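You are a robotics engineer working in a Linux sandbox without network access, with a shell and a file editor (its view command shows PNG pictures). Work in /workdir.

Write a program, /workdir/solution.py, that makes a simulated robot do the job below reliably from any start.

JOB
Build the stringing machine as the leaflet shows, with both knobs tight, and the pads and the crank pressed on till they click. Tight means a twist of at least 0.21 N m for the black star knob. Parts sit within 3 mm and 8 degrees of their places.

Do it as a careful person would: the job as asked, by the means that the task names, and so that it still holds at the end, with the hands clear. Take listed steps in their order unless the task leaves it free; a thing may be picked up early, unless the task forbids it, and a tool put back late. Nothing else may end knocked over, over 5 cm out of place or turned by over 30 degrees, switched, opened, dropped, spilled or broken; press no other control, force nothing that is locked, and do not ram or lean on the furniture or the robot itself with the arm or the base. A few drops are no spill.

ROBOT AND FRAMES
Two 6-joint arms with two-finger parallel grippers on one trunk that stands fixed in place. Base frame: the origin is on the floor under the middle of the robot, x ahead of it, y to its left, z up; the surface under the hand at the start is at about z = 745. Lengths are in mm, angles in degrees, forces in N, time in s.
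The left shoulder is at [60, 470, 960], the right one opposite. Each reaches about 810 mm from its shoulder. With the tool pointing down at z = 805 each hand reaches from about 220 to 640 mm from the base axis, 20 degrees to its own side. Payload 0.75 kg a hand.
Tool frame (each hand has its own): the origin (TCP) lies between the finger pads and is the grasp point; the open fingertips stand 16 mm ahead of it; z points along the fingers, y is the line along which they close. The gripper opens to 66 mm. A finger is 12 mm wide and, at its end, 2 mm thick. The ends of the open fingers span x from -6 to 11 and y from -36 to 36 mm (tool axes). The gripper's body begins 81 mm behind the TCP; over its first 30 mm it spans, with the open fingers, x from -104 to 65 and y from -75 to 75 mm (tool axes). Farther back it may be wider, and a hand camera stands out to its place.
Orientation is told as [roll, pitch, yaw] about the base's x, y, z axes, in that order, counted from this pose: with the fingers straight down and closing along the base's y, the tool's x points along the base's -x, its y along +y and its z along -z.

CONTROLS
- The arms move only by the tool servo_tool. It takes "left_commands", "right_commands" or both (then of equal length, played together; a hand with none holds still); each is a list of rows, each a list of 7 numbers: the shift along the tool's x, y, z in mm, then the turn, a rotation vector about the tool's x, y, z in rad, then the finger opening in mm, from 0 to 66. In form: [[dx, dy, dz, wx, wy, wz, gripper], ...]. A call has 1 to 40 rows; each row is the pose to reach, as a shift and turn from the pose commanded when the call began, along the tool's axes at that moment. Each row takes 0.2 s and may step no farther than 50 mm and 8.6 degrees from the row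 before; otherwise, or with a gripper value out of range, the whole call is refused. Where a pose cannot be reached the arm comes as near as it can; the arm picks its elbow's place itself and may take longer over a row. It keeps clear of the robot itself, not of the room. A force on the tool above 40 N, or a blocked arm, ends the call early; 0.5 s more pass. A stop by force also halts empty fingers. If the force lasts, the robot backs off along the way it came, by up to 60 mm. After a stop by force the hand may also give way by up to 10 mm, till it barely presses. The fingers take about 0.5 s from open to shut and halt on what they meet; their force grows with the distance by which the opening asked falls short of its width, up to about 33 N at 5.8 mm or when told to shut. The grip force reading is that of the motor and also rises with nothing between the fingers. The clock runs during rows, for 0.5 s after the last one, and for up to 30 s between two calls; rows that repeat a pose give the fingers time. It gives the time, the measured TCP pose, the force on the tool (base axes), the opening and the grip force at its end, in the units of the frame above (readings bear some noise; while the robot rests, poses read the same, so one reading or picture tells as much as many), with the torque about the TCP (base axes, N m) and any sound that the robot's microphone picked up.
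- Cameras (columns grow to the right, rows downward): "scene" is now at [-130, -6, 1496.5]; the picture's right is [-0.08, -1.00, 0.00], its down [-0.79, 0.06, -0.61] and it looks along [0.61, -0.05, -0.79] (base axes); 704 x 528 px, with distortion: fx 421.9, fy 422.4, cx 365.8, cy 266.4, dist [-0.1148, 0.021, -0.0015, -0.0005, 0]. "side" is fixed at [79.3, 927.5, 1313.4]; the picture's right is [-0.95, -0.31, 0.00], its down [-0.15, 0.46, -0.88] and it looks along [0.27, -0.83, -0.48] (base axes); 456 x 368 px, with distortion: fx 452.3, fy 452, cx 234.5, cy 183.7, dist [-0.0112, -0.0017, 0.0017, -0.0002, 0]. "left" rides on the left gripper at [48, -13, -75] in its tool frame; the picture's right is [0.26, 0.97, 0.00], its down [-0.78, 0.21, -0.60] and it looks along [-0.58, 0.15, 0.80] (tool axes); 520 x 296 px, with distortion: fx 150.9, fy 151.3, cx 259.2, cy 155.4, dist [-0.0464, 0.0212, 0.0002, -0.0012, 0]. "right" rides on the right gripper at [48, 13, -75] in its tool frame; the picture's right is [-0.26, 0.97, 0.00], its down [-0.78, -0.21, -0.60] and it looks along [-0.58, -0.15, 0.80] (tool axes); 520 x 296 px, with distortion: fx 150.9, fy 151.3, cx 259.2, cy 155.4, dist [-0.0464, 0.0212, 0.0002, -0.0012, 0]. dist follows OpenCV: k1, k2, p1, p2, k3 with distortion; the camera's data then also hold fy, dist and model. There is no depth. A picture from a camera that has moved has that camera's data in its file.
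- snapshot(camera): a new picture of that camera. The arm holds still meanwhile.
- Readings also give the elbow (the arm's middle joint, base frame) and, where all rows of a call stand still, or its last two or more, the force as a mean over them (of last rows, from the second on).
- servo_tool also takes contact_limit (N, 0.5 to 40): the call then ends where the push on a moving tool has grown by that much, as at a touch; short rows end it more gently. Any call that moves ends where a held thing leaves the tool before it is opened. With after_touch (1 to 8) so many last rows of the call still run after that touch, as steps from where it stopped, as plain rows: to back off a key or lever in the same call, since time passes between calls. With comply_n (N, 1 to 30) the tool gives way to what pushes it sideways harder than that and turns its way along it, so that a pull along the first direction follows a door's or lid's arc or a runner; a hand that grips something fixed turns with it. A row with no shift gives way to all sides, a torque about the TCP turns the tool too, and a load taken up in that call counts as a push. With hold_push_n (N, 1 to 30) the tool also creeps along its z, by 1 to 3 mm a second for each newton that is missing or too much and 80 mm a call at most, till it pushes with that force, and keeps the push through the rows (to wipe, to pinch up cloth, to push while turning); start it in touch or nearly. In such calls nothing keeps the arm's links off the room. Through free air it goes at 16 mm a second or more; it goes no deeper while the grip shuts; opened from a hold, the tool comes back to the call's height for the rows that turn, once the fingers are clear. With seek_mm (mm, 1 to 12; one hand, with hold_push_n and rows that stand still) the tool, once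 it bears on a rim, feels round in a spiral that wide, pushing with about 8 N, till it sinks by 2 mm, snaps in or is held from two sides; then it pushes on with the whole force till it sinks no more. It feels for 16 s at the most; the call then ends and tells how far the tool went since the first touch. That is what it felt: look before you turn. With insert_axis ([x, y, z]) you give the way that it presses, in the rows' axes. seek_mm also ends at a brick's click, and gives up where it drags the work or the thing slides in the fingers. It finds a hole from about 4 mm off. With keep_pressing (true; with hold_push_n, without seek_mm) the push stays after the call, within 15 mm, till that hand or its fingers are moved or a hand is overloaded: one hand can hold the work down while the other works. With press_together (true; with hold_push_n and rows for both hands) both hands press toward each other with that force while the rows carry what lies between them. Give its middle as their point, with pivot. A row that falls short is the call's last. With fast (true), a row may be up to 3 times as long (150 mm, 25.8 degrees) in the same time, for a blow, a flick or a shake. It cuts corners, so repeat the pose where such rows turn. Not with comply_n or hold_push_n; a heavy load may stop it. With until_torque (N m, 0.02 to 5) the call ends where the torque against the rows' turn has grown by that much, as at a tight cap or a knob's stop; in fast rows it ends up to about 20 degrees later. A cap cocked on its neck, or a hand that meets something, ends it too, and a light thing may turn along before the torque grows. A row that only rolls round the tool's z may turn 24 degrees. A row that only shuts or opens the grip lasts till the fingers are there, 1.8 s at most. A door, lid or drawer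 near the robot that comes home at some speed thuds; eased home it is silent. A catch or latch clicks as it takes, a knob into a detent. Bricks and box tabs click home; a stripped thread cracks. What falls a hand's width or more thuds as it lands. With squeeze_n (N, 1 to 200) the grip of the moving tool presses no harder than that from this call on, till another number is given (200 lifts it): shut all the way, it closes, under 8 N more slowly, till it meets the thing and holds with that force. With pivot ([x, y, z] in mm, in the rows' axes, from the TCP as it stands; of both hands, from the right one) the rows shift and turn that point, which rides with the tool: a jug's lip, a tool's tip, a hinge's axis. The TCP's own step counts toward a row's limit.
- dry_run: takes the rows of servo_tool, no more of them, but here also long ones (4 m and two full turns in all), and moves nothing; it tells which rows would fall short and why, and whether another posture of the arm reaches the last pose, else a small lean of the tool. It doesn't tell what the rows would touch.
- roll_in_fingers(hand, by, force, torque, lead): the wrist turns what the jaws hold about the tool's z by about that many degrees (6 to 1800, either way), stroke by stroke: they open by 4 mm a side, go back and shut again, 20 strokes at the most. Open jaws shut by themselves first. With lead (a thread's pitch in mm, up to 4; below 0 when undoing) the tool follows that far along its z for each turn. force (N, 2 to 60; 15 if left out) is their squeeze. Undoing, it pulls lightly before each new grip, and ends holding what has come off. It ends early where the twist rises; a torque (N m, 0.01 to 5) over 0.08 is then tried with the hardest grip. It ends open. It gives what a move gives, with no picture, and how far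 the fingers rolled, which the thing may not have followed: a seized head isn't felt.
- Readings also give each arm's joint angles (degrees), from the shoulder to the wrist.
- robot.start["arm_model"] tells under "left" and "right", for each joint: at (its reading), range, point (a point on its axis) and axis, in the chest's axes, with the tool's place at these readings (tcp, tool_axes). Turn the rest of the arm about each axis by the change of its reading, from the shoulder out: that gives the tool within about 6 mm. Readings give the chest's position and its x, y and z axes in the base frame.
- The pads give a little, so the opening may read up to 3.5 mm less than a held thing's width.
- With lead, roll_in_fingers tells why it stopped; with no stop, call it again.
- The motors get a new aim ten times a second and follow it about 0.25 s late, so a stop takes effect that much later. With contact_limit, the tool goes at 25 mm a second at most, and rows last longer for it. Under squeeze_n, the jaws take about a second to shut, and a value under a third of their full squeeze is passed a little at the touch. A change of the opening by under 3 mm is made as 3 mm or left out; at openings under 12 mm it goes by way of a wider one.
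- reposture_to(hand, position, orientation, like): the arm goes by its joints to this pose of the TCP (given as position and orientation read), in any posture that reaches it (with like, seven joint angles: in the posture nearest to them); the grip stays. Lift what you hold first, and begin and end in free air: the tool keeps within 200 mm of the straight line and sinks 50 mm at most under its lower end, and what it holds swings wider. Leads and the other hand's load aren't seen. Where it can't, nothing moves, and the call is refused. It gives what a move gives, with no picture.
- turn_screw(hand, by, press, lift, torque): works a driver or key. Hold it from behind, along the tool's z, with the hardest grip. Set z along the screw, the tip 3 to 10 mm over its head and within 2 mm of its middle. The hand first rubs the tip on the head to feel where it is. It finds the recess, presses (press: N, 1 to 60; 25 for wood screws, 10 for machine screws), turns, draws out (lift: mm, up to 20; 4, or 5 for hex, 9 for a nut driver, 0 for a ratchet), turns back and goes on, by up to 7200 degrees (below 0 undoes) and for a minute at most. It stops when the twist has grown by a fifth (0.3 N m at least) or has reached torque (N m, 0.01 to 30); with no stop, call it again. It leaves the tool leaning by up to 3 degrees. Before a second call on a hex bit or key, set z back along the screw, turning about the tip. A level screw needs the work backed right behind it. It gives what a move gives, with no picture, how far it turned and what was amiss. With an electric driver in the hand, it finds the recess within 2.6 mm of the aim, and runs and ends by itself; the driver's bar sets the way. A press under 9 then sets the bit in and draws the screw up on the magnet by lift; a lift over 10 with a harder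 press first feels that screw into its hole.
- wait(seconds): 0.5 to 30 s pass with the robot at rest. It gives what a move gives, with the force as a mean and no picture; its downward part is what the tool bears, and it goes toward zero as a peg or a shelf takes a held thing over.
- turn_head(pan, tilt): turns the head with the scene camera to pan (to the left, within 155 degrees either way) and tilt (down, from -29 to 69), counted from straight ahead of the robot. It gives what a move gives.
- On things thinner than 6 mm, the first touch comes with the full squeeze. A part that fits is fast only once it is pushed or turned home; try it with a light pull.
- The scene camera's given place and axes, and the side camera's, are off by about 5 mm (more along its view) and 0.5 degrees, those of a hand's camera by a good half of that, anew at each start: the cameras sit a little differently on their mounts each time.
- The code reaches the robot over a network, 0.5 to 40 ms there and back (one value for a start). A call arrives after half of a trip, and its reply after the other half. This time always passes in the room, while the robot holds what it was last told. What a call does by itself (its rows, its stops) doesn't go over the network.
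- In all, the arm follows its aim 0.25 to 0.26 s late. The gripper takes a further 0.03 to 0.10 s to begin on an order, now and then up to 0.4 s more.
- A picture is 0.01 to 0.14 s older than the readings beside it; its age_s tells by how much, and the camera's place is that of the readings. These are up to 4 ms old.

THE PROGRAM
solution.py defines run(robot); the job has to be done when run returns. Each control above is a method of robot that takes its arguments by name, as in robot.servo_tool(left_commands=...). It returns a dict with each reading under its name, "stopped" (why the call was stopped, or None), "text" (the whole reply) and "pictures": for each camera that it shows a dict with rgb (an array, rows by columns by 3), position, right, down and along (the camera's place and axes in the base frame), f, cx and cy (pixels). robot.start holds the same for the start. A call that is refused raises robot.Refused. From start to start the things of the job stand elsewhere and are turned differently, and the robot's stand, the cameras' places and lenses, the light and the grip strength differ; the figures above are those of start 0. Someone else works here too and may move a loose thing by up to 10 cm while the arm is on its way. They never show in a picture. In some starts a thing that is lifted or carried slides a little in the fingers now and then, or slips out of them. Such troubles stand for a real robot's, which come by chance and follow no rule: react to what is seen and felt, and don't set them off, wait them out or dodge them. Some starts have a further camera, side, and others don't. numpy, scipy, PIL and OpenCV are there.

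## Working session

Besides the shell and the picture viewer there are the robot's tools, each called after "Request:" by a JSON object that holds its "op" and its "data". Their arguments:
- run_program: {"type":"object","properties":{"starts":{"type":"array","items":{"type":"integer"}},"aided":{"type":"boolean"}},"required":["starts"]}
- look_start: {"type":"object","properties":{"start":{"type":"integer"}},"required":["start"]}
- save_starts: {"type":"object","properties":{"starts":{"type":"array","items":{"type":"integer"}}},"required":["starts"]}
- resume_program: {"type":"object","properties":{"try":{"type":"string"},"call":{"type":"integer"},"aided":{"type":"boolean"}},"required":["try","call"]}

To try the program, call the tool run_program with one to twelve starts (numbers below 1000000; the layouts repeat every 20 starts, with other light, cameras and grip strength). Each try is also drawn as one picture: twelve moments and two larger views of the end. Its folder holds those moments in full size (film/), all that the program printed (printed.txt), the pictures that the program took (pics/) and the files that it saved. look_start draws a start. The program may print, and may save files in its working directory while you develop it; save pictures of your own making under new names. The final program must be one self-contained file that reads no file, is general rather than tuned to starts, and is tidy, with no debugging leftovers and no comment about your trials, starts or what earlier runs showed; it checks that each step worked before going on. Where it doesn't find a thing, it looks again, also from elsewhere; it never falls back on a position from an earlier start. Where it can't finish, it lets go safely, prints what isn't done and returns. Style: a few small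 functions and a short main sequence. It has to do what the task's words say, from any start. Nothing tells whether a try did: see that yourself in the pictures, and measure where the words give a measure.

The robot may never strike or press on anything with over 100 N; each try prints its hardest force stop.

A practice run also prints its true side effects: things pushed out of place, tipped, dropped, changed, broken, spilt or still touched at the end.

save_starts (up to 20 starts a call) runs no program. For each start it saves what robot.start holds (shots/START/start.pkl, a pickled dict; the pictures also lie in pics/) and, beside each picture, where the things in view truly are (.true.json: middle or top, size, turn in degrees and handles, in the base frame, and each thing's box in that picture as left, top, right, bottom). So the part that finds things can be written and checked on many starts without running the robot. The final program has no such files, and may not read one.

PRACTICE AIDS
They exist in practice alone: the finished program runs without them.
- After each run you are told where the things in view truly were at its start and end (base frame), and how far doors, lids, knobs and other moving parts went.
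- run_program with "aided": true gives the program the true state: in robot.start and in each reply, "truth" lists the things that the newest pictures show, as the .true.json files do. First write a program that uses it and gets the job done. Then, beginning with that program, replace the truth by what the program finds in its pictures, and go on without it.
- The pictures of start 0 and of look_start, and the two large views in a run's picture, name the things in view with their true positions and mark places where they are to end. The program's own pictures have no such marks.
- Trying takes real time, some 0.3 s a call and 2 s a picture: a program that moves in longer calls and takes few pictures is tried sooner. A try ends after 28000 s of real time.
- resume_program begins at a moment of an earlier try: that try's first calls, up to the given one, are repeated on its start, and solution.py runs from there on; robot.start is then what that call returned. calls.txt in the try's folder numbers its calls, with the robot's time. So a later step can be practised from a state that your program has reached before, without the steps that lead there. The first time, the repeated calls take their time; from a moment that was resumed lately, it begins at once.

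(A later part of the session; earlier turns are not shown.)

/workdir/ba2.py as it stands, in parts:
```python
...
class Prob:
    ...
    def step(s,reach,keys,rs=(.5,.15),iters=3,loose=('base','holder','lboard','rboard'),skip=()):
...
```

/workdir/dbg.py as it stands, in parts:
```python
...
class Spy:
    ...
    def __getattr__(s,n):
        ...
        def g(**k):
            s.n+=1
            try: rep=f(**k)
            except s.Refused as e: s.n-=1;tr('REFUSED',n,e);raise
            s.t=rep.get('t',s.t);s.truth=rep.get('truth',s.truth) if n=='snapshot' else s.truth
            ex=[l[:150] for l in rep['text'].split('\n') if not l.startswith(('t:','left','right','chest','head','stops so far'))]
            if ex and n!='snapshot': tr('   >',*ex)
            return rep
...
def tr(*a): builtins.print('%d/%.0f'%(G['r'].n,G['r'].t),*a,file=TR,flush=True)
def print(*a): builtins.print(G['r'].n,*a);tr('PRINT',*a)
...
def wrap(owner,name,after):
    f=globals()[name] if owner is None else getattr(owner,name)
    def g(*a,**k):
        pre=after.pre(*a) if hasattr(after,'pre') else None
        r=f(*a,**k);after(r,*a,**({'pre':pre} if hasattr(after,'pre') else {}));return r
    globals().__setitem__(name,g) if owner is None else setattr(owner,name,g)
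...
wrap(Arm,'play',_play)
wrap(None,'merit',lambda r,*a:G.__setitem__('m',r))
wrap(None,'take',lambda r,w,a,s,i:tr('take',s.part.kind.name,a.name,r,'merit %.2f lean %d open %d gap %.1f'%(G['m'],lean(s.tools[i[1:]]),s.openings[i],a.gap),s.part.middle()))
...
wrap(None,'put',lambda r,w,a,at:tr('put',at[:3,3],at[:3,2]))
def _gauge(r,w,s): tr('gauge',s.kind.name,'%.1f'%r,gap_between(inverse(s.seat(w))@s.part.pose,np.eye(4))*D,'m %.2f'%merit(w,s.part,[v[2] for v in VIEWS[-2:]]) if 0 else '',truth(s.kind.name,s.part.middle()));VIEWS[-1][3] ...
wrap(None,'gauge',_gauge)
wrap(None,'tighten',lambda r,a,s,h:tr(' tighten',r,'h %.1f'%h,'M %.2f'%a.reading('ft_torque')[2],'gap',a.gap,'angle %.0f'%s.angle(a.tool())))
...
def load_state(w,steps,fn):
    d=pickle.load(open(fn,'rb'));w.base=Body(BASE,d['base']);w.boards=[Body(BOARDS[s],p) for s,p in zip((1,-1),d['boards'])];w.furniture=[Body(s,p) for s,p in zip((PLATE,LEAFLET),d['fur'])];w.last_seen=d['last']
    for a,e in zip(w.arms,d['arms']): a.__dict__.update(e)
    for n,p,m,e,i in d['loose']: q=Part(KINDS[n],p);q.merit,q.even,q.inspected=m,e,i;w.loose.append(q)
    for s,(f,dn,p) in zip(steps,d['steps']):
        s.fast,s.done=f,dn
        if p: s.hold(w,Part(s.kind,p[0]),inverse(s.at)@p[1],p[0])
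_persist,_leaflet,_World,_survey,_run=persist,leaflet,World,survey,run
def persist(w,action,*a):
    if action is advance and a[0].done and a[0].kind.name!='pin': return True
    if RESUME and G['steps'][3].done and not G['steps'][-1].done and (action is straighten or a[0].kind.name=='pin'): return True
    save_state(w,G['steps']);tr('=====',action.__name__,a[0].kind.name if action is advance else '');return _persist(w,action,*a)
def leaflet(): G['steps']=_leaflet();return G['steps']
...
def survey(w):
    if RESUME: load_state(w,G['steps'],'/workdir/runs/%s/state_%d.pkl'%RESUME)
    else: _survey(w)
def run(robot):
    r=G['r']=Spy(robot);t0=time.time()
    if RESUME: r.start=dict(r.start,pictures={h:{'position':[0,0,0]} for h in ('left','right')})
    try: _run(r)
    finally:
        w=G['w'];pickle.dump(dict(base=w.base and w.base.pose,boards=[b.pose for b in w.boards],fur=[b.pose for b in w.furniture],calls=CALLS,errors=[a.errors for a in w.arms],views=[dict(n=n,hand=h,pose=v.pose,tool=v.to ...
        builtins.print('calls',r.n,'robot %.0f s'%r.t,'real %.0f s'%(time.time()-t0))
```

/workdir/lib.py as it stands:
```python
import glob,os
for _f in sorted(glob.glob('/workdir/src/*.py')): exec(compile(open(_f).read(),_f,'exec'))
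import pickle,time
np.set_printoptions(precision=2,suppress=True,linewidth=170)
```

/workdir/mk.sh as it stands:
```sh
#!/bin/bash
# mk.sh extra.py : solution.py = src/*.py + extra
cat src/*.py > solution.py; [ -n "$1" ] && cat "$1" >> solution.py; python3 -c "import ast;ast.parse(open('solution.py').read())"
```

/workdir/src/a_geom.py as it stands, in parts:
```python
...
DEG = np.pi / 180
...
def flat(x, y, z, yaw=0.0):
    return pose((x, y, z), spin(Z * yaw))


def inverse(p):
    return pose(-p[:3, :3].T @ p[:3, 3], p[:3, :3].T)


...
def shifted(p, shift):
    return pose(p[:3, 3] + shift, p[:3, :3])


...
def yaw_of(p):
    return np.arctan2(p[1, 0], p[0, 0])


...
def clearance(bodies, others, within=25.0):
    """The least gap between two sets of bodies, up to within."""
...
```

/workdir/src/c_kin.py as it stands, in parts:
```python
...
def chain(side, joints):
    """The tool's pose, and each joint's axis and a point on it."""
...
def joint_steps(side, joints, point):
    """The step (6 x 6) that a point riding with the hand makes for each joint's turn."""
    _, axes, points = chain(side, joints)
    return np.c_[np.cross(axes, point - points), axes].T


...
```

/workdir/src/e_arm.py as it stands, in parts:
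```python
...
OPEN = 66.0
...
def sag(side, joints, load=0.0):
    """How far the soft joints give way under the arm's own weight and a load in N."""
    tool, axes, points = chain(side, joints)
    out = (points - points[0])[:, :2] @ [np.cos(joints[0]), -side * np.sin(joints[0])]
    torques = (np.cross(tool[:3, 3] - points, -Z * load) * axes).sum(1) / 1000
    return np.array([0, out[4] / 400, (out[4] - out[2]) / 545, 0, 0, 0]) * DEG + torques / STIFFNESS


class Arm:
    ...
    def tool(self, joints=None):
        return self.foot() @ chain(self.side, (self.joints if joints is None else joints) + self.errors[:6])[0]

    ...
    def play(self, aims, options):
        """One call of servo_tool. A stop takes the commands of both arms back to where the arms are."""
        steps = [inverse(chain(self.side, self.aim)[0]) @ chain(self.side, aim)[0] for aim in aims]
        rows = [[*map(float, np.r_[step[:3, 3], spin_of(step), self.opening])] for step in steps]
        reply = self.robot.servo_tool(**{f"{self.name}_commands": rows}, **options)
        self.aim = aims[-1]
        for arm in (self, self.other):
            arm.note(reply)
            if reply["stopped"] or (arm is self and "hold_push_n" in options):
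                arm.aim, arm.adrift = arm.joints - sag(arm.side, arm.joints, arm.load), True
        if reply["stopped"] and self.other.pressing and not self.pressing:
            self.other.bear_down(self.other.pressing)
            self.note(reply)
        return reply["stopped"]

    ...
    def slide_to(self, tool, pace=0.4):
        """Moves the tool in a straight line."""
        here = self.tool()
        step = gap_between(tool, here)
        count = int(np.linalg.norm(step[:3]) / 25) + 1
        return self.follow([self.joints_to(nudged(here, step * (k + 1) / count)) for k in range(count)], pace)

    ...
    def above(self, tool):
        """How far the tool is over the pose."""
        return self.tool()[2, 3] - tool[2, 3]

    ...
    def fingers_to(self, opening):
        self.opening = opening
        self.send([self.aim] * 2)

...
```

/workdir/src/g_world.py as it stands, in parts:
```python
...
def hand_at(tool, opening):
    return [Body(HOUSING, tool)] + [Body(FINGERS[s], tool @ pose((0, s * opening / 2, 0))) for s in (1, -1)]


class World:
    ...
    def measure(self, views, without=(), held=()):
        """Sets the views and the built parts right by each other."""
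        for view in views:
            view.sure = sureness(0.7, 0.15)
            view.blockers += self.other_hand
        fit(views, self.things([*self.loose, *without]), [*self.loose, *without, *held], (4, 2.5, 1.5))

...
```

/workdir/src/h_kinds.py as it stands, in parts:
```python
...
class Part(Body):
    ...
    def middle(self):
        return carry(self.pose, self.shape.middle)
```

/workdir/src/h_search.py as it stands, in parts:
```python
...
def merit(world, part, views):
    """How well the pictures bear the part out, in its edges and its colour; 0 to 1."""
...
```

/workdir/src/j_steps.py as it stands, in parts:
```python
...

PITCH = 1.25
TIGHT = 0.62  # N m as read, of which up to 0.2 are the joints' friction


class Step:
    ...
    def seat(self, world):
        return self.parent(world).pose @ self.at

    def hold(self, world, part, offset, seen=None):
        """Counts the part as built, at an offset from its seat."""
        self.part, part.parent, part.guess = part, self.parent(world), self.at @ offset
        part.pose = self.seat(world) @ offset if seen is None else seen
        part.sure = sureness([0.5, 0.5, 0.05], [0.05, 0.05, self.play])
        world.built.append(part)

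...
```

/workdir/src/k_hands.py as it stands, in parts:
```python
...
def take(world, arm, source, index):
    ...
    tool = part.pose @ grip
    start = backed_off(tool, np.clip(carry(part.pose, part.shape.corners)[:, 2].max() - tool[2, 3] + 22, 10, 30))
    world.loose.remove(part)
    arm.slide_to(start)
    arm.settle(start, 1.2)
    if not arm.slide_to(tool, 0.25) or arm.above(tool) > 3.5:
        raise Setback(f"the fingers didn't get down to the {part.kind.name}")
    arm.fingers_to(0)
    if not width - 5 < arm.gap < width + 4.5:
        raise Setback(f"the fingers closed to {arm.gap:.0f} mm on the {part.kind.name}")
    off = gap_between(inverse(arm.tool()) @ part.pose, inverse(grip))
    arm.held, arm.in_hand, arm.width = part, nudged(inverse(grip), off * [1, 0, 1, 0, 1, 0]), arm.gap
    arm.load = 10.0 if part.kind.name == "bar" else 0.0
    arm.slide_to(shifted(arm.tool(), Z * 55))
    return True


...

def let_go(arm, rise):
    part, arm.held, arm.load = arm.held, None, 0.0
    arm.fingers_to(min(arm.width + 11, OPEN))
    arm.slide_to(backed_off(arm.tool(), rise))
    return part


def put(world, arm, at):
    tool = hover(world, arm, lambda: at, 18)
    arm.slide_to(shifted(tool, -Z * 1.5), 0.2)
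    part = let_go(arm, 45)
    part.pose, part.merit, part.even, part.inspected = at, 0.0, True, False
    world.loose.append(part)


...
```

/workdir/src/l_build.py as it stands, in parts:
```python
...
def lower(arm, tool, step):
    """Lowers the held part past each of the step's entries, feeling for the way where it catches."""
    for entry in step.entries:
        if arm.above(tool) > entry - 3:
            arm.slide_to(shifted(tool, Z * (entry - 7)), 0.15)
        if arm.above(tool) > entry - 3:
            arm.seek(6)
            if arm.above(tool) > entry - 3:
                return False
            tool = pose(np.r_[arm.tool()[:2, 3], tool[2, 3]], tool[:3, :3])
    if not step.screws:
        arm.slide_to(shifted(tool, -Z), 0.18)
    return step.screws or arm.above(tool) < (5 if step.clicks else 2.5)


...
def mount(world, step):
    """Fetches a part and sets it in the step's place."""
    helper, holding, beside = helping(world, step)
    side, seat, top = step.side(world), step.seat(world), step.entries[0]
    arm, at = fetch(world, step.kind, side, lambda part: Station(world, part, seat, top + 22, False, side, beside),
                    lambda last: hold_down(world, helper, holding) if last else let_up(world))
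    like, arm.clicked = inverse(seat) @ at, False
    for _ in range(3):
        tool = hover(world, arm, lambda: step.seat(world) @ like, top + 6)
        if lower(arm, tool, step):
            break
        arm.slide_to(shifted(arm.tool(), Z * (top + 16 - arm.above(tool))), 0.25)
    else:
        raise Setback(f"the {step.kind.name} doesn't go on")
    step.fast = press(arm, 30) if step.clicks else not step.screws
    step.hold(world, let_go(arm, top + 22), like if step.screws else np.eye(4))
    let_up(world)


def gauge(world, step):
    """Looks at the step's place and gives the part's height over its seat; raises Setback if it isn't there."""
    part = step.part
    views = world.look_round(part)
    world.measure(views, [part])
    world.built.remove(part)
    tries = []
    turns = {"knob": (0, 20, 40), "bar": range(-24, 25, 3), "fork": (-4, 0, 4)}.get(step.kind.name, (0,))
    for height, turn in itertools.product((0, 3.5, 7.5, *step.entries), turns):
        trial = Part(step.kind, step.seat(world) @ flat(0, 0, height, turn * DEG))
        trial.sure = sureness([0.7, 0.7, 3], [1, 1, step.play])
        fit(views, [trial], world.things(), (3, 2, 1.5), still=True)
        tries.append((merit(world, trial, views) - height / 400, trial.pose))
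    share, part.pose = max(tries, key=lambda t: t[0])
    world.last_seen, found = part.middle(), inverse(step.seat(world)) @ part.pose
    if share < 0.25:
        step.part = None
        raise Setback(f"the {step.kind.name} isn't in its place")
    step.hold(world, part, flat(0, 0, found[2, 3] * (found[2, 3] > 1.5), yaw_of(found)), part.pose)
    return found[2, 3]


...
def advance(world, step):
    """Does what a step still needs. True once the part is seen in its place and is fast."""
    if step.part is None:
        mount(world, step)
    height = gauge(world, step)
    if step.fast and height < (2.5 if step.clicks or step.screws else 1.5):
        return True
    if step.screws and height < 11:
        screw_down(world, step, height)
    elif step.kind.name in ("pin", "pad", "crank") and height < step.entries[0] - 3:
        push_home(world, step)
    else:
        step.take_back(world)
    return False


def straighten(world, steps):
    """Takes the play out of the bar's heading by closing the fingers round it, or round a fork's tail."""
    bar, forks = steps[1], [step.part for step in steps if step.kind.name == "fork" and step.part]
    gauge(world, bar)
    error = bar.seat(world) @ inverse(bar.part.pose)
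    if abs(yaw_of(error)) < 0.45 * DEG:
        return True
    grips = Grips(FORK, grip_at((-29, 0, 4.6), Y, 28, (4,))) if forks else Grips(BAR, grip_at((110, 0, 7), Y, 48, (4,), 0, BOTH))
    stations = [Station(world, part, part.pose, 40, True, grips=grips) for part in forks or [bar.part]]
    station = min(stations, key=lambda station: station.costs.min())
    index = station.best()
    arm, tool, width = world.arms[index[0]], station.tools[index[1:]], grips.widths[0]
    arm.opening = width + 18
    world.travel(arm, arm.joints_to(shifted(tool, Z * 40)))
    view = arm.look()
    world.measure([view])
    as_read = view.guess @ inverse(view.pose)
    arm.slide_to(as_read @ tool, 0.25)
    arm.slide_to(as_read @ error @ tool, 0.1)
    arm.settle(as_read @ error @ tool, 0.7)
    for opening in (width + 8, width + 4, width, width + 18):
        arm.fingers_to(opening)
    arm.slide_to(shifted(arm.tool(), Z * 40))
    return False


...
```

```bash
cd /workdir; cut -c1-190 runs/027_start0/trace.txt | sed 's/the commanded pose is now the measured one//; s/tool went since the first touch//'
```

```text
87/0 ===== advance bar
94/261 take bar left True merit 0.66 lean 10 open 66 gap 48.0 [268.4 -42.5 786. ]
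96/266  sight in_hand [-0.3  0.5  1.2  0.  -0.5 -0.1] view [ 0.3 -0.   0.1 -0.  -0.   0.1]
103/277  hover lean 9 [ 0.1 -0.1  1.4 -0.2 -0.1 -0.1]
105/284    > the left : [-0.6, 0.7, -23.5] stopped in row 3 (left hand): it sank and bears again, or is held from two sides; the commanded pose is now the meas
106/286  lower True [ 0.4  0.3 -0.1 -0.4 -0.2  0.1] F[-4.9  4.7  7.7]
113/300 gauge bar 1.7 [-0.7 -0.5  1.7  0.2 -0.   7.4]  T[-5.7  0.3 -1.4] y97 t0
123/318 take bar left True merit 0.88 lean 0 open 66 gap 47.7 [434.6  63.9 831.3]
125/320  sight in_hand [-0.2  0.4  0.2 -0.1 -0.2 -0.2] view [ 0.4 -0.1  0.2 -0.  -0.   0.1]
132/330  hover lean 0 [ 0.1 -0.1 -1.   0.1  0.1  0.1]
134/337    > the left : [-0.3, 0.5, -23.2] stopped in row 3 (left hand): it sank and bears again, or is held from two sides; the commanded pose is now the meas
135/338  lower True [ 0.6  0.7 -0.4  0.1  0.   0.3] F[-10.2  12.   11.7]
142/351 gauge bar 0.7 [-0.9 -0.8  0.7  0.8  0.1 12.3]  T[-5.1  1.3 -0.4] y102 t0
142/351 ===== g 
146/362 gauge bar 1.2 [-1.2 -1.1  1.2  0.6  0.1 12.2]  T[-4.9  1.  -0.9] y102 t0
156/388 straighten False
160/396 gauge bar 0.1 [-0.2  1.1  0.1  0.6 -0.2 -0.6]  T[-6.1  0.7  0.2] y89 t0
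174/422 straighten False
178/430 gauge bar 0.1 [-0.1  0.9  0.1  0.6 -0.2  0. ]  T[-5.9  0.8  0.2] y90 t0
178/430 straighten True
178/430 ===== advance pin
185/453 take pin left True merit 0.62 lean 10 open 38 gap 18.2 [268.2 371.3 775. ]
189/472  sight in_hand [-1.8  0.3  0.6  0.1 -1.5 -0. ] view [ 0.9 -1.3  1.  -0.  -0.2 -0. ]
195/481  hover lean 8 [-0.4  0.5 -0.8  0.1  0.1 -0.1]
198/486  lower True [ 0.7 -0.3  1.4 -0.  -0.1  0.1] F[-10.2  14.2   2.2]
204/499 gauge pin 0.1 [-0.1  0.   0.1  0.1 -0.2  0. ]  T[-5.4  0.9  0.5] y157 t0
204/499 ===== advance tower
213/528   bear right 20.0 F[ 0.1 -1.4 28. ]
219/543 take tower left True merit 0.78 lean 10 open 58 gap 39.0 [405.2 272.3 776.5]
222/552  sight in_hand [ 0.   0.4  0.8  0.2 -0.  -0.2] view [ 0.5 -0.9  0.1 -0.  -0.1 -0.1]
227/560  hover lean 9 [-0.2  0.5 -0.4  0.1  0.1 -0.1]
230/567  lower True [-0.1  0.4  1.9  0.2 -0.4 -0.1] F[1.6 0.3 7.5]
239/591 gauge tower 0.6 [ 0.2 -0.7  0.6 -0.2 -0.7 -0. ]  T[-3.7  1.3 -0.8] y90 t0
239/591 ===== advance tower
245/604   bear left 20.0 F[ 1.7  0.7 30.9]
253/619 take tower right True merit 0.68 lean 10 open 58 gap 39.0 [ 397.4 -425.7  776.5]
256/632  sight in_hand [-0.9 -0.1  1.  -0.  -0.1  0.3] view [-0.5 -0.6 -0.5  0.   0.1  0. ]
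259/636  hover lean 10 [ 0.1 -0.2 -0.8  0.2 -0.1 -0. ]
262/646    > the right : [-0.7, -0.5, -52.5] stopped in row 3 (right hand): it sank and bears again, or is held from two sides; the commanded pose is now the m
263/648   bear left 20.0 F[ 0.   1.2 23. ]
264/649  lower True [ 1.6 -1.1 -1.7  0.2 -0.3  0.2] F[ -9.3 -10.1   2.9]
275/673 gauge tower -0.1 [ 0.2 -0.3 -0.1  0.3 -0.5 -0.7]  T[-5.4  1.3 -0.1] y1 t0
275/673 ===== advance fork
281/688   bear right 20.0 F[ 3.1  4.  28.7]
288/702 take fork left True merit 0.62 lean 0 open 66 gap 55.4 [558.1 389.4 765. ]
291/712  sight in_hand [ 0.3  0.4 -1.2 -0.2 -0.   0. ] view [-0.5 -0.3 -0.2 -0.2  0.  -0.1]
295/718  hover lean 0 [ 0.6 -0.3  0.2 -0.1 -0.3  0. ]
298/724  lower False [ 0.9 -0.6  2.9 -0.1 -0.4  0.1] F[ 3.2 -0.7  7. ]
301/727  sight in_hand [-0.  -0.1 -0.   0.1  0.1 -0. ] view [-0.6 -0.1 -0.1 -0.2  0.  -0. ]
304/732  hover lean 0 [ 0.2  0.2 -1.2  0.1 -0.1  0. ]
307/737  lower False [-0.1 -0.2  2.9 -0.  -0.3 -0.2] F[1.7 0.1 9.1]
310/740  sight in_hand [-0.   0.  -0.  -0.   0.  -0.1] view [-0.6 -0.2 -0.2 -0.2  0.  -0.1]
315/748  hover lean 0 [ 0.3 -0.4  0.6 -0.  -0.4  0. ]
318/753  lower False [ 2.1 -0.7  3.3 -0.2 -0.4  0. ] F[ 1.1 -0.9  7.5]
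319/755 PRINT trying again: the fork doesn't go on
325/777  sight in_hand [ 0.2  0.1  0.2  0.1 -0.3  0.1] view [ 0.3 -1.5 -0.1 -0.2 -0.   0. ]
329/783  hover lean 0 [-0.6 -0.2 -0.4  0.1  0.2  0.1]
332/788 put [555.6 381.  754. ] [-0. -0.  1.]
339/807 inspect fork 0.62 True [558.4 389.2 765. ] [ 0. -0.  1.] T[-5.7  0.1 -0. ] y74 t0
346/830   bear right 20.0 F[-6.3 -9.6 26.1]
352/843 take fork left True merit 0.64 lean 0 open 66 gap 55.4 [558.1 390.1 765. ]
355/853  sight in_hand [ 0.5  0.3 -1.5  0.1  0.2 -0.2] view [-0.5 -0.1 -0.2 -0.2  0.  -0.1]
362/864  hover lean 0 [ 0.4 -0.8  1.6 -0.1 -0.3 -0.1]
365/869  lower False [ 0.8 -0.5  3.6 -0.1 -0.2  0.2] F[1.  0.  8.5]
368/873  sight in_hand [-0.1 -0.1 -0.1  0.   0.1 -0.1] view [-0.5 -0.2 -0.1 -0.2  0.  -0.1]
373/880  hover lean 0 [ 0.5  0.5 -0.5 -0.  -0.2 -0.1]
376/886    > the left : [0.0, 0.6, -7.4] stopped in row 3 (left hand): it sank and bears again, or is held from two sides; the commanded pose is now the measur
377/888   bear right 20.0 F[ 0.1  0.5 21.9]
378/889  lower True [ 3.4  0.5  2.2 -0.2 -0.5 -0.4] F[-11.2   6.9   5.8]
389/913 gauge fork 0.5 [ 0.7  0.7  0.5 -0.2 -0.1  0.2]  T[-4.8  1.7 -0.2] y-90 t0
389/913 ===== advance fork
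397/946 inspect fork 0.52 True [ 565.5 -398.2  765. ] [ 0. -0.  1.] T[-6.7  0.5 -0. ] y-140 t0
406/975   bear left 20.0 F[ 1.4  0.8 28.8]
414/993 take fork right True merit 0.72 lean 0 open 66 gap 55.4 [ 565.4 -398.   765. ]
417/1005  sight in_hand [ 0.3  0.5 -0.9 -0.6  0.7  0.3] view [ 0.3 -0.   0.2  0.   0.  -0. ]
420/1010  hover lean 0 [ 0.5 -0.1 -0.2 -0.  -0.1 -0.2]
423/1015  lower True [-0.2  0.3  1.1 -0.1  0.1 -0.1] F[-1.6 -1.3  5.1]
432/1041 gauge fork 1.4 [ 0.8  0.   1.4  0.3 -1.3  0.6]  T[-5.8 -0.2 -1.4] y89 t0
432/1041 ===== advance knob
440/1069 inspect knob 0.60 False [229.7 285.1 759.1] [-1.  -0.2 -0. ] T[-4.9  0.2 -0.1] y100 t90
446/1092 PRINT trying again: the fingers closed to 27 mm on the knob
454/1104 found 3 views [('knob', 230, 281, 759, 0.68)] missing []
461/1126 inspect knob 0.53 True [231.  281.8 760.5] [-1.  -0.2  0. ] T[-5.2 -0.4 -1.5] y102 t90
469/1146 take knob left True merit 0.44 lean 10 open 50 gap 31.0 [231.4 280.8 760.5]
472/1163  sight in_hand [-0.4  0.8  1.1 -0.   4.6 -0. ] view [ 0.7 -0.6 -0.4 -0.2 -0.   0.1]
479/1175  hover lean 14 [-0.6  0.2 -0.8  0.2  0.   0.2]
482/1182 put [406.5 346.8 769.5] [0.9 0.5 0. ]
488/1194 inspect knob 0.57 True [415.7 352.  769.5] [ 0.9  0.5 -0. ] T[-3.9  0.3 -1.5] y-61 t90
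496/1220   bear right 20.0 F[ -8.9 -13.9  26. ]
502/1234 take knob left True merit 0.59 lean 40 open 50 gap 31.0 [416.1 352.7 769.5]
505/1251  sight in_hand [-0.2  0.2  0.1  0.1  0.8  0. ] view [ 0.3 -0.3 -0.3 -0.  -0.   0.1]
509/1258  hover lean 51 [-0.7 -0.2 -0.2  0.1  0.2  0.2]
511/1277    > the left : [5.5, 1.5, -5.8]
511/1277  lower True [ 7.5  0.9  8.9  0.  -0.6 -0. ] F[-1.5 -0.6 10.4]
522/1305 gauge knob 7.7 [-0.   0.7  7.7  0.3  0.2  2.3]  T[-4.5  1.5  0.3] y-90 t0
522/1305 strokes 180 0
531/1334   bear right 20.0 F[-0.4 -2.7 29.6]
601/1580    > stopped in row 30 (left hand): the torque grew by the amount asked; 
602/1582   bear right 20.0 F[-0.8 -2.1 22.2]
612/1592  tighten True h 0.9 M 0.68 gap 26.6 angle 187
624/1615 gauge knob -0.3 [-0.2  0.2 -0.3 -0.2 -0.2 36.4]  T[-5.4  1.3  1.4] y-117 t0
624/1615 ===== advance knob
630/1632   bear left 20.0 F[-4.6  6.2 29.9]
636/1648 take knob right True merit 0.64 lean 10 open 46 gap 26.6 [ 391.5 -357.3  765. ]
639/1659  sight in_hand [-0.8  0.1  1.3 -0.  -2.8 -0.1] view [ 0.  -0.3  0.3 -0.1  0.1  0. ]
645/1668  hover lean 7 [ 0.3 -0.  -0.8 -0.1  0.  -0. ]
646/1670  lower True [-0.3  0.   8.2 -0.1 -0.1 -0.1] F[2.3 0.1 6. ]
655/1693 gauge knob 6.8 [ 0.5 -0.8  6.8  0.4  0.2 -1.1]  T[-5.3  1.7  1.2] y148 t0
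655/1693 strokes 180 0
665/1724   bear left 20.0 F[-3.7  5.6 30.7]
731/1955    > stopped in row 6 (right hand): the torque grew by the amount asked; 
732/1957   bear left 20.0 F[ 4.2 -4.4 24.1]
739/1964  tighten True h 0.0 M 0.66 gap 26.6 angle 39
751/1990 gauge knob 0.2 [ 0.6 -0.2  0.2  0.3  0.  30.4]  T[-4.8  0.   0.9] y121 t0
751/1990 ===== advance pad
759/2020   bear left 20.0 F[ 4.9 -2.9 29.8]
765/2038 take pad right True merit 0.67 lean 20 open 36 gap 16.6 [ 384.8 -476.8  755. ]
768/2053  sight in_hand [-0.   0.1  0.1  0.  -0.1 -0. ] view [-0.1 -0.7 -0.9 -0.2  0.   0.1]
772/2059  hover lean 19 [ 0.5  0.4 -0.9  0.1 -0.1  0. ]
774/2062  lower True [ 0.   0.9  1.2  0.1  0.1 -0.1] F[-0.3  0.9  5.3]
778/2069    > heard: snap
778/2069   bear right 3 F[ 0.8 -1.4 17.7]
779/2070  press True F[1.1 1.2 5. ]
789/2096 gauge pad 0.8 [ 0.4 -0.   0.8 -0.2 -0.4 -0. ]  T[-5.8  0.2  0.3] y-25 t0
789/2096 ===== advance pad
799/2132   bear left 20.0 F[-3.7  5.5 29.4]
807/2155 take pad right True merit 0.67 lean 20 open 36 gap 16.6 [ 265.4 -386.4  764. ]
811/2173  sight in_hand [-0.8  0.3  0.   0.   0.  -0. ] view [-0.5 -0.4 -0.   0.   0.1  0.1]
814/2178  hover lean 20 [-0.4  0.1  0.9 -0.  -0.1 -0. ]
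816/2184    > the right : [0.9, -0.4, -9.2] stopped in row 3 (right hand): it sank and bears again, or is held from two sides; the commanded pose is now the me
817/2185   bear left 20.0 F[ 0.1  0.5 22.4]
818/2188  lower True [0.2 0.2 2.9 0.1 0.1 0.1] F[-11.4 -12.6   1.3]
822/2194    > heard: snap
822/2194   bear right 3 F[ 8.3  5.6 16.3]
823/2196  press True F[-8.8 -6.9  3.3]
835/2225 gauge pad 0.5 [-0.3 -1.   0.5 -0.  -0.1  0. ]  T[-4.7  0.5  0.5] y-63 t0
835/2225 ===== advance pad
841/2238   bear right 20.0 F[ -9.8 -13.4  26.1]
848/2252 take pad left True merit 0.68 lean 0 open 36 gap 16.6 [357.3 444.2 764. ]
851/2263  sight in_hand [ 0.1  0.1  0.1 -0.   0.3  0. ] view [-0.3 -0.9  0.3 -0.1 -0.2 -0.1]
858/2273  hover lean 0 [ 1.3 -0.2  3.7 -0.1 -0.3  0.2]
860/2277  lower True [ 0.6 -1.   3.3  0.1 -0.1  0.1] F[-7.   7.1  4.8]
864/2284    > heard: snap
864/2284   bear left 3 F[-0.5  0.7 15.9]
865/2285  press True F[-7.8  5.   2. ]
875/2308 gauge pad 0.4 [-0.5  0.2  0.4  0.2 -0.4 -0. ]  T[-5.6  0.4  0.7] y79 t0
875/2308 ===== advance pad
884/2338   bear right 20.0 F[ -7.  -11.1  26.3]
891/2354 take pad left True merit 0.69 lean 0 open 36 gap 16.6 [303.1 322.4 764. ]
893/2362  sight in_hand [ 0.2  0.2  0.1 -0.   0.9  0. ] view [-0.7 -0.9 -0.5 -0.  -0.  -0.1]
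899/2371  hover lean 0 [ 0.4 -0.2  0.5 -0.2 -0.  -0. ]
901/2376    > the left : [-0.3, 0.4, -10.1] stopped in row 3 (left hand): it sank and bears again, or is held from two sides; the commanded pose is now the mea
902/2378   bear right 20.0 F[ 3.1  5.1 22.9]
903/2379  lower True [-0.5 -0.5  1.4 -0.3 -0.2  0.4] F[-3.4  5.3  9.2]
905/2382    > heard: snap
905/2382   bear left 3 F[-2.   4.  15.6]
906/2384  press True F[-5.4  4.6  6.5]
918/2410 gauge pad 0.0 [-0.5 -0.1  0.   0.6 -0.7 -0. ]  T[-5.1  1.1  1.1] y167 t0
918/2410 ===== advance wheel
926/2433 take wheel right True merit 0.64 lean 0 open 66 gap 55.4 [ 277.3 -278.8  759.1]
928/2441  sight in_hand [ 0.4  0.2  1.4  0.1 -2.9  0. ] view [-0.2  0.7  0.5 -0.   0.   0. ]
931/2445  hover lean 3 [ 0.7  0.2 -0.8  0.1  0.1 -0.1]
934/2452  lower True [ 0.5  0.7 -0.5  0.2 -0.1 -0.2] F[-0.2 -1.1  3.7]
940/2465 gauge wheel 1.2 [ 0.  -0.   1.2  0.1  0.3  0. ]  T[-5.5  0.6 -2. ] y162 t0
940/2465 ===== advance drum
947/2485 take drum right True merit 0.74 lean 0 open 62 gap 42.9 [ 386.5 -286.9  771. ]
949/2492  sight in_hand [-0.3  0.3 -0.2 -0.3 -0.7 -0. ] view [-0.2  0.9  0.7  0.1 -0.1  0.1]
952/2496  hover lean 0 [-0.3 -0.  -0.4 -0.   0.  -0.1]
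955/2502  lower True [-0.5  1.2  0.   0.  -0.  -0.1] F[3.6 3.4 8.6]
961/2516 gauge drum -0.8 [-0.3  0.  -0.8  0.6  0.2 -0. ]  T[-5.3  1.3 -0.1] y123 t0
961/2516 ===== advance crank
968/2530 take crank right True merit 0.67 lean 0 open 40 gap 21.8 [ 325.  -392.5  774. ]
971/2540  sight in_hand [ 0.3  0.4  0.2 -0.5  0.6 -0.3] view [-0.2  0.5  0.1  0.   0.1  0. ]
974/2544  hover lean 0 [ 0.5  0.5 -0.4  0.2  0.  -0. ]
976/2551    > the right : [-0.5, -0.4, -8.9] stopped in row 3 (right hand): it sank and bears again, or is held from two sides; the commanded pose is now the m
977/2552  lower True [ 0.2  0.7  0.9  0.1 -0.1 -0.2] F[-4.1 -4.7  6.9]
982/2561    > heard: snap
982/2561   bear right 3 F[-6.  -5.7 21.6]
983/2562  press True F[-5.3 -5.   4.1]
990/2574 gauge crank 0.7 [-0.4  0.   0.7 -0.2 -0.1  0.4]  T[-5.7  0.6 -0.4] y-90 t0
990/2574 ===== g 
997/2603 gauge bar 1.3 [-0.1  1.   1.3  1.6  0.3 -0.6]  T[-4.3  1.1 -1. ] y89 t0
1011/2642 straighten False
1017/2666 gauge bar 1.3 [-0.1  1.1  1.3  1.4  0.2  0.1]  T[-4.5  1.1 -1. ] y90 t0
1017/2666 straighten True
1017/2666 ===== advance pin
1021/2680 gauge pin -0.6 [-0.2  0.5 -0.6 -0.7 -0.3  0. ]  T[-5.1  0.7  1.2] y-159 t0
1023/2692 PRINT the stringing machine is built
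```

```bash
cd /workdir && cat > t11.py <<'EOF'
from lib import *
k=pickle.load(open('runs/027_start0/views.pkl','rb'));C=k['calls']
for side in (1,-1):
    A=[];B=[];seen=set()
    for n,s,me,ad,load,aim,j,wr,ja in C:
        if s!=side or ad or not me: continue
        J=joint_steps(s,j,chain(s,j)[0][:3,3]);tau=J.T@(wr*[1e-3,1e-3,1e-3,1,1,1])
        A.append(tau);B.append(j-sag(s,j)-aim)
    A=np.array(A);B=np.array(B)/DEG
    for q in range(6):
        M=np.c_[A[:,q],np.ones(len(A))];c=np.linalg.lstsq(M,B[:,q],rcond=None)[0];r=B[:,q]-M@c
        print(side,q,'K %.0f'%(57.3/c[0]),'off %.2f'%c[1],'sd %.2f -> %.3f max %.2f'%(B[:,q].std(),r.std(),abs(r).max()),len(A))
EOF
python3 t11.py
```

```text
1 0 K 366 off -0.09 sd 0.22 -> 0.204 max 0.64 425
1 1 K 253 off -0.26 sd 0.75 -> 0.471 max 1.66 425
1 2 K 331 off -0.02 sd 0.51 -> 0.290 max 1.06 425
1 3 K 159 off -0.08 sd 0.23 -> 0.216 max 1.08 425
1 4 K -20222 off 0.04 sd 0.24 -> 0.242 max 0.83 425
1 5 K 27 off 0.04 sd 0.30 -> 0.222 max 0.72 425
-1 0 K 204 off -0.08 sd 0.26 -> 0.226 max 0.95 295
-1 1 K 263 off -0.24 sd 0.89 -> 0.607 max 1.49 295
-1 2 K 376 off -0.13 sd 0.56 -> 0.368 max 1.74 295
-1 3 K 247 off -0.10 sd 0.19 -> 0.185 max 0.80 295
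-1 4 K 2494 off 0.08 sd 0.28 -> 0.280 max 1.11 295
-1 5 K 23 off 0.07 sd 0.35 -> 0.227 max 0.99 295
```

```bash
cd /workdir && cat > t11.py <<'EOF'
from lib import *
k=pickle.load(open('runs/027_start0/views.pkl','rb'));C=k['calls']
for n,s,me,ad,load,aim,j,wr,ja in C:
    if me and (88<n<112 or 288<n<299): print(n,ad,load,(j-sag(s,j)-aim)/DEG,(sag(s,j,10)-sag(s,j))[1:3]/DEG,wr[:3],chain(s,j)[0][2,3].round())
EOF
python3 t11.py
```

```text
90 False 0.0 [-0.23 -1.05 -0.26 -0.21  0.24  0.51] [1.42 0.8 ] [ 1.4 -2.5  5.2] 797.0
91 False 0.0 [-0.17 -0.87 -0.28 -0.25  0.22  0.6 ] [1.41 0.8 ] [ 1.2 -3.4  3. ] 794.0
92 False 0.0 [-0.07 -0.92  0.15 -0.15 -0.09  0.5 ] [1.41 0.77] [-0.8  1.5  2.6] 762.0
93 False 0.0 [-0.14 -0.87  0.13 -0.06 -0.2   0.28] [1.41 0.77] [-1.9  4.5  3.1] 762.0
94 False 10.0 [-0.22  1.91  1.23 -0.09 -0.04 -0.23] [1.41 0.82] [  1.   -2.  -13.8] 815.0
95 False 10.0 [ 0.01 -0.27  1.11 -0.25  0.43 -0.07] [1.43 0.85] [-12.6  11.   -5.7] 862.0
97 False 10.0 [-0.28 -0.34  0.25 -0.06  0.18 -0.24] [1.43 0.84] [ 0.3  0.3 -1.6] 853.0
98 False 10.0 [-0.3  -0.06  0.13 -0.32  0.32  0.18] [1.42 0.82] [-2.7  1.8 -2.7] 834.0
99 False 10.0 [-0.28  0.2  -0.01 -0.42  0.25  0.17] [1.42 0.82] [ 0.9  0.6 -4. ] 835.0
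100 False 10.0 [-0.12  0.31  0.14 -0.47  0.03  0.39] [1.42 0.82] [ 5.8 -4.7 -3.5] 836.0
101 False 10.0 [-0.2   0.37  0.12 -0.46  0.18  0.36] [1.42 0.82] [ 4.6 -5.  -4.4] 836.0
102 False 10.0 [-0.22  0.06  0.02 -0.3   0.39  0.33] [1.42 0.82] [-2.1  1.5 -4.2] 840.0
103 False 10.0 [-0.24 -0.01  0.16 -0.29  0.22  0.12] [1.42 0.82] [ 3.  -3.1 -2.2] 839.0
104 False 10.0 [-0.23 -0.57  0.15 -0.41  0.41  0.31] [1.42 0.82] [ 1.6 -1.2  2.6] 831.0
105 True 10.0 [ 0.    1.42  0.8  -0.13  0.14  0.  ] [1.42 0.8 ] [ 0.1 -2.1  0.8] 808.0
106 True 10.0 [-0.28 -0.12  1.3   0.16 -0.55 -0.3 ] [1.42 0.8 ] [-4.9  4.7  7.7] 807.0
107 True 0.0 [-0.3   0.54  1.33  0.23 -0.23 -0.42] [1.41 0.79] [-4.8  5.3  3. ] 801.0
108 True 0.0 [-0.76  2.57  1.36 -0.18 -0.11 -0.51] [1.38 0.76] [ 0.4  0.3 -6.8] 815.0
110 False 0.0 [ 0.19  0.57 -0.37 -0.28 -0.08  0.14] [1.32 0.89] [11.3 -9.3 -1. ] 962.0
289 False 0.0 [-0.28  0.79 -0.35 -0.01  0.2   0.41] [1.15 0.76] [12.  -6.3 -1.6] 925.0
290 False 0.0 [-0.17 -0.51 -0.41 -0.15  0.14  0.37] [1.15 0.76] [ 0.9 -0.6  2.1] 911.0
292 False 0.0 [-0.25 -0.47 -0.8   0.17  0.47  0.21] [1.16 0.75] [ 1.5 -1.3  3. ] 901.0
293 False 0.0 [-0.18 -0.61 -0.36 -0.25 -0.   -0.27] [1.15 0.74] [ 1.1 -1.2  3.2] 891.0
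294 False 0.0 [-0.29 -0.86 -0.09 -0.31 -0.12 -0.26] [1.15 0.74] [ 2.5 -1.4  2.6] 895.0
295 False 0.0 [-0.25 -0.8  -0.13 -0.32 -0.18 -0.21] [1.16 0.74] [ 2.  -0.8  3.4] 896.0
296 False 0.0 [-0.12 -0.63 -0.18 -0.26 -0.11  0.11] [1.16 0.73] [-1.1  2.1  0.4] 882.0
297 False 0.0 [-0.2  -1.   -0.37 -0.34  0.21  0.57] [1.16 0.72] [ 3.6 -0.1  7.1] 870.0
298 False 0.0 [-0.2  -1.13 -0.38 -0.4   0.27  0.51] [1.16 0.72] [ 3.2 -0.7  7. ] 869.0
```

```bash
cd /workdir && cat > ed.py <<'EOF'
def sub(f,*pairs):
    p='/workdir/'+(f if '/' in f or f=='dbg.py' else 'src/'+f);s=open(p).read()
    for a,b in zip(pairs[::2],pairs[1::2]):
        assert s.count(a)==1,(f,s.count(a),a);s=s.replace(a,b)
    open(p,'w').write(s)
EOF
python3 - <<'EOF'
from ed import sub
sub('e_arm.py','''                arm.aim, arm.adrift = arm.joints - sag(arm.side, arm.joints, arm.load), True
''','''                arm.aim, arm.trim, arm.adrift = arm.joints - sag(arm.side, arm.joints, arm.load), np.zeros(6), True
''')
sub('k_hands.py','arm.load = 10.0 if','arm.load = 7.0 if','width - 5 < arm.gap','width - 6.5 < arm.gap',
'''def let_go(arm, rise):
    part, arm.held, arm.load = arm.held, None, 0.0
    arm.fingers_to(min(arm.width + 11, OPEN))
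''','''def let_go(world, arm, rise):
    part, arm.held, arm.load = arm.held, None, 0.0
    wide = min(arm.width + 20, OPEN)
    arm.fingers_to(wide if clearance(hand_at(arm.tool(), wide), world.loose, 4) > 3 else min(arm.width + 11, OPEN))
''','let_go(arm, 45)','let_go(world, arm, 45)')
sub('l_build.py','let_go(arm, top + 22)','let_go(world, arm, top + 22)',
'''    if not step.screws:
        arm.slide_to(shifted(tool, -Z), 0.18)
    return step.screws or arm.above(tool) < (5 if step.clicks else 2.5)
''','''    if not step.screws and arm.above(tool) > 2:
        arm.slide_to(shifted(tool, -Z), 0.18)
    return step.screws or arm.above(tool) < 5
''',
'''    step.hold(world, part, flat(0, 0, found[2, 3] * (found[2, 3] > 1.5), yaw_of(found)), part.pose)
''','''    step.hold(world, part, flat(0, 0, found[2, 3] * (found[2, 3] > SEATED), yaw_of(found)))
    world.measure(views)
''','''    share, part.pose = max(tries, key=lambda t: t[0])
    world.last_seen, found = part.middle(), inverse(step.seat(world)) @ part.pose
''','''    share, seen = max(tries, key=lambda t: t[0])
    world.last_seen, found = part.middle(), inverse(step.seat(world)) @ seen
''','''    if step.fast and height < (2.5 if step.clicks or step.screws else 1.5):
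''','''    if step.fast and height < SEATED:
''','''    error = bar.seat(world) @ inverse(bar.part.pose)
    if abs(yaw_of(error)) < 0.45 * DEG:
        return True
''','''    askew = yaw_of(inverse(bar.seat(world)) @ bar.part.pose)
    if abs(askew) < 0.5 * DEG:
        return True
    error = bar.part.pose @ flat(0, 0, 0, -askew) @ inverse(bar.part.pose)
''')
sub('j_steps.py','def hold(self, world, part, offset, seen=None):','def hold(self, world, part, offset):','part.pose = self.seat(world) @ offset if seen is None else seen','part.pose = self.seat(world) @ offset','PITCH = 1.25\n','PITCH = 1.25\nSEATED = 2.6\n')
sub('dbg.py',"if p: s.hold(w,Part(s.kind,p[0]),inverse(s.at)@p[1],p[0])","if p: s.hold(w,Part(s.kind,p[0]),inverse(s.at)@p[1]);s.part.pose=p[0]",
"tr('=====',action.__name__,a[0].kind.name if action is advance else '')","tr('=====',a[0].kind.name if action is advance else 'straighten')",
"ex=[l[:150] for","ex=[l.replace('the commanded pose is now the measured one','').replace('tool went since the first touch','').replace('it sank and bears again, or is held from two sides','sank').replace('stopped in row','stop')[:130] for",
"wrap(None,'merit',lambda r,*a:G.__setitem__('m',r))","wrap(None,'merit',lambda r,*a:(G.__setitem__('m',r),G.setdefault('ms',[]).append(r)))",
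"'m %.2f'%merit(w,s.part,[v[2] for v in VIEWS[-2:]]) if 0 else ''","'m %.2f'%max(G['ms'][pre:])","def _gauge(r,w,s):","def _gauge(r,w,s,pre):","wrap(None,'gauge',_gauge)","_gauge.pre=lambda *a:len(G.get('ms',[]))\nwrap(None,'gauge',_gauge)",
"    try: _run(r)\n","    try: _run(r)\n    except Exception: tr(traceback.format_exc());raise\n")
EOF
sed -i "s/^RESUME=.*/RESUME=None/" dbg.py; ./mk.sh dbg.py
```

```text
(no output)
```

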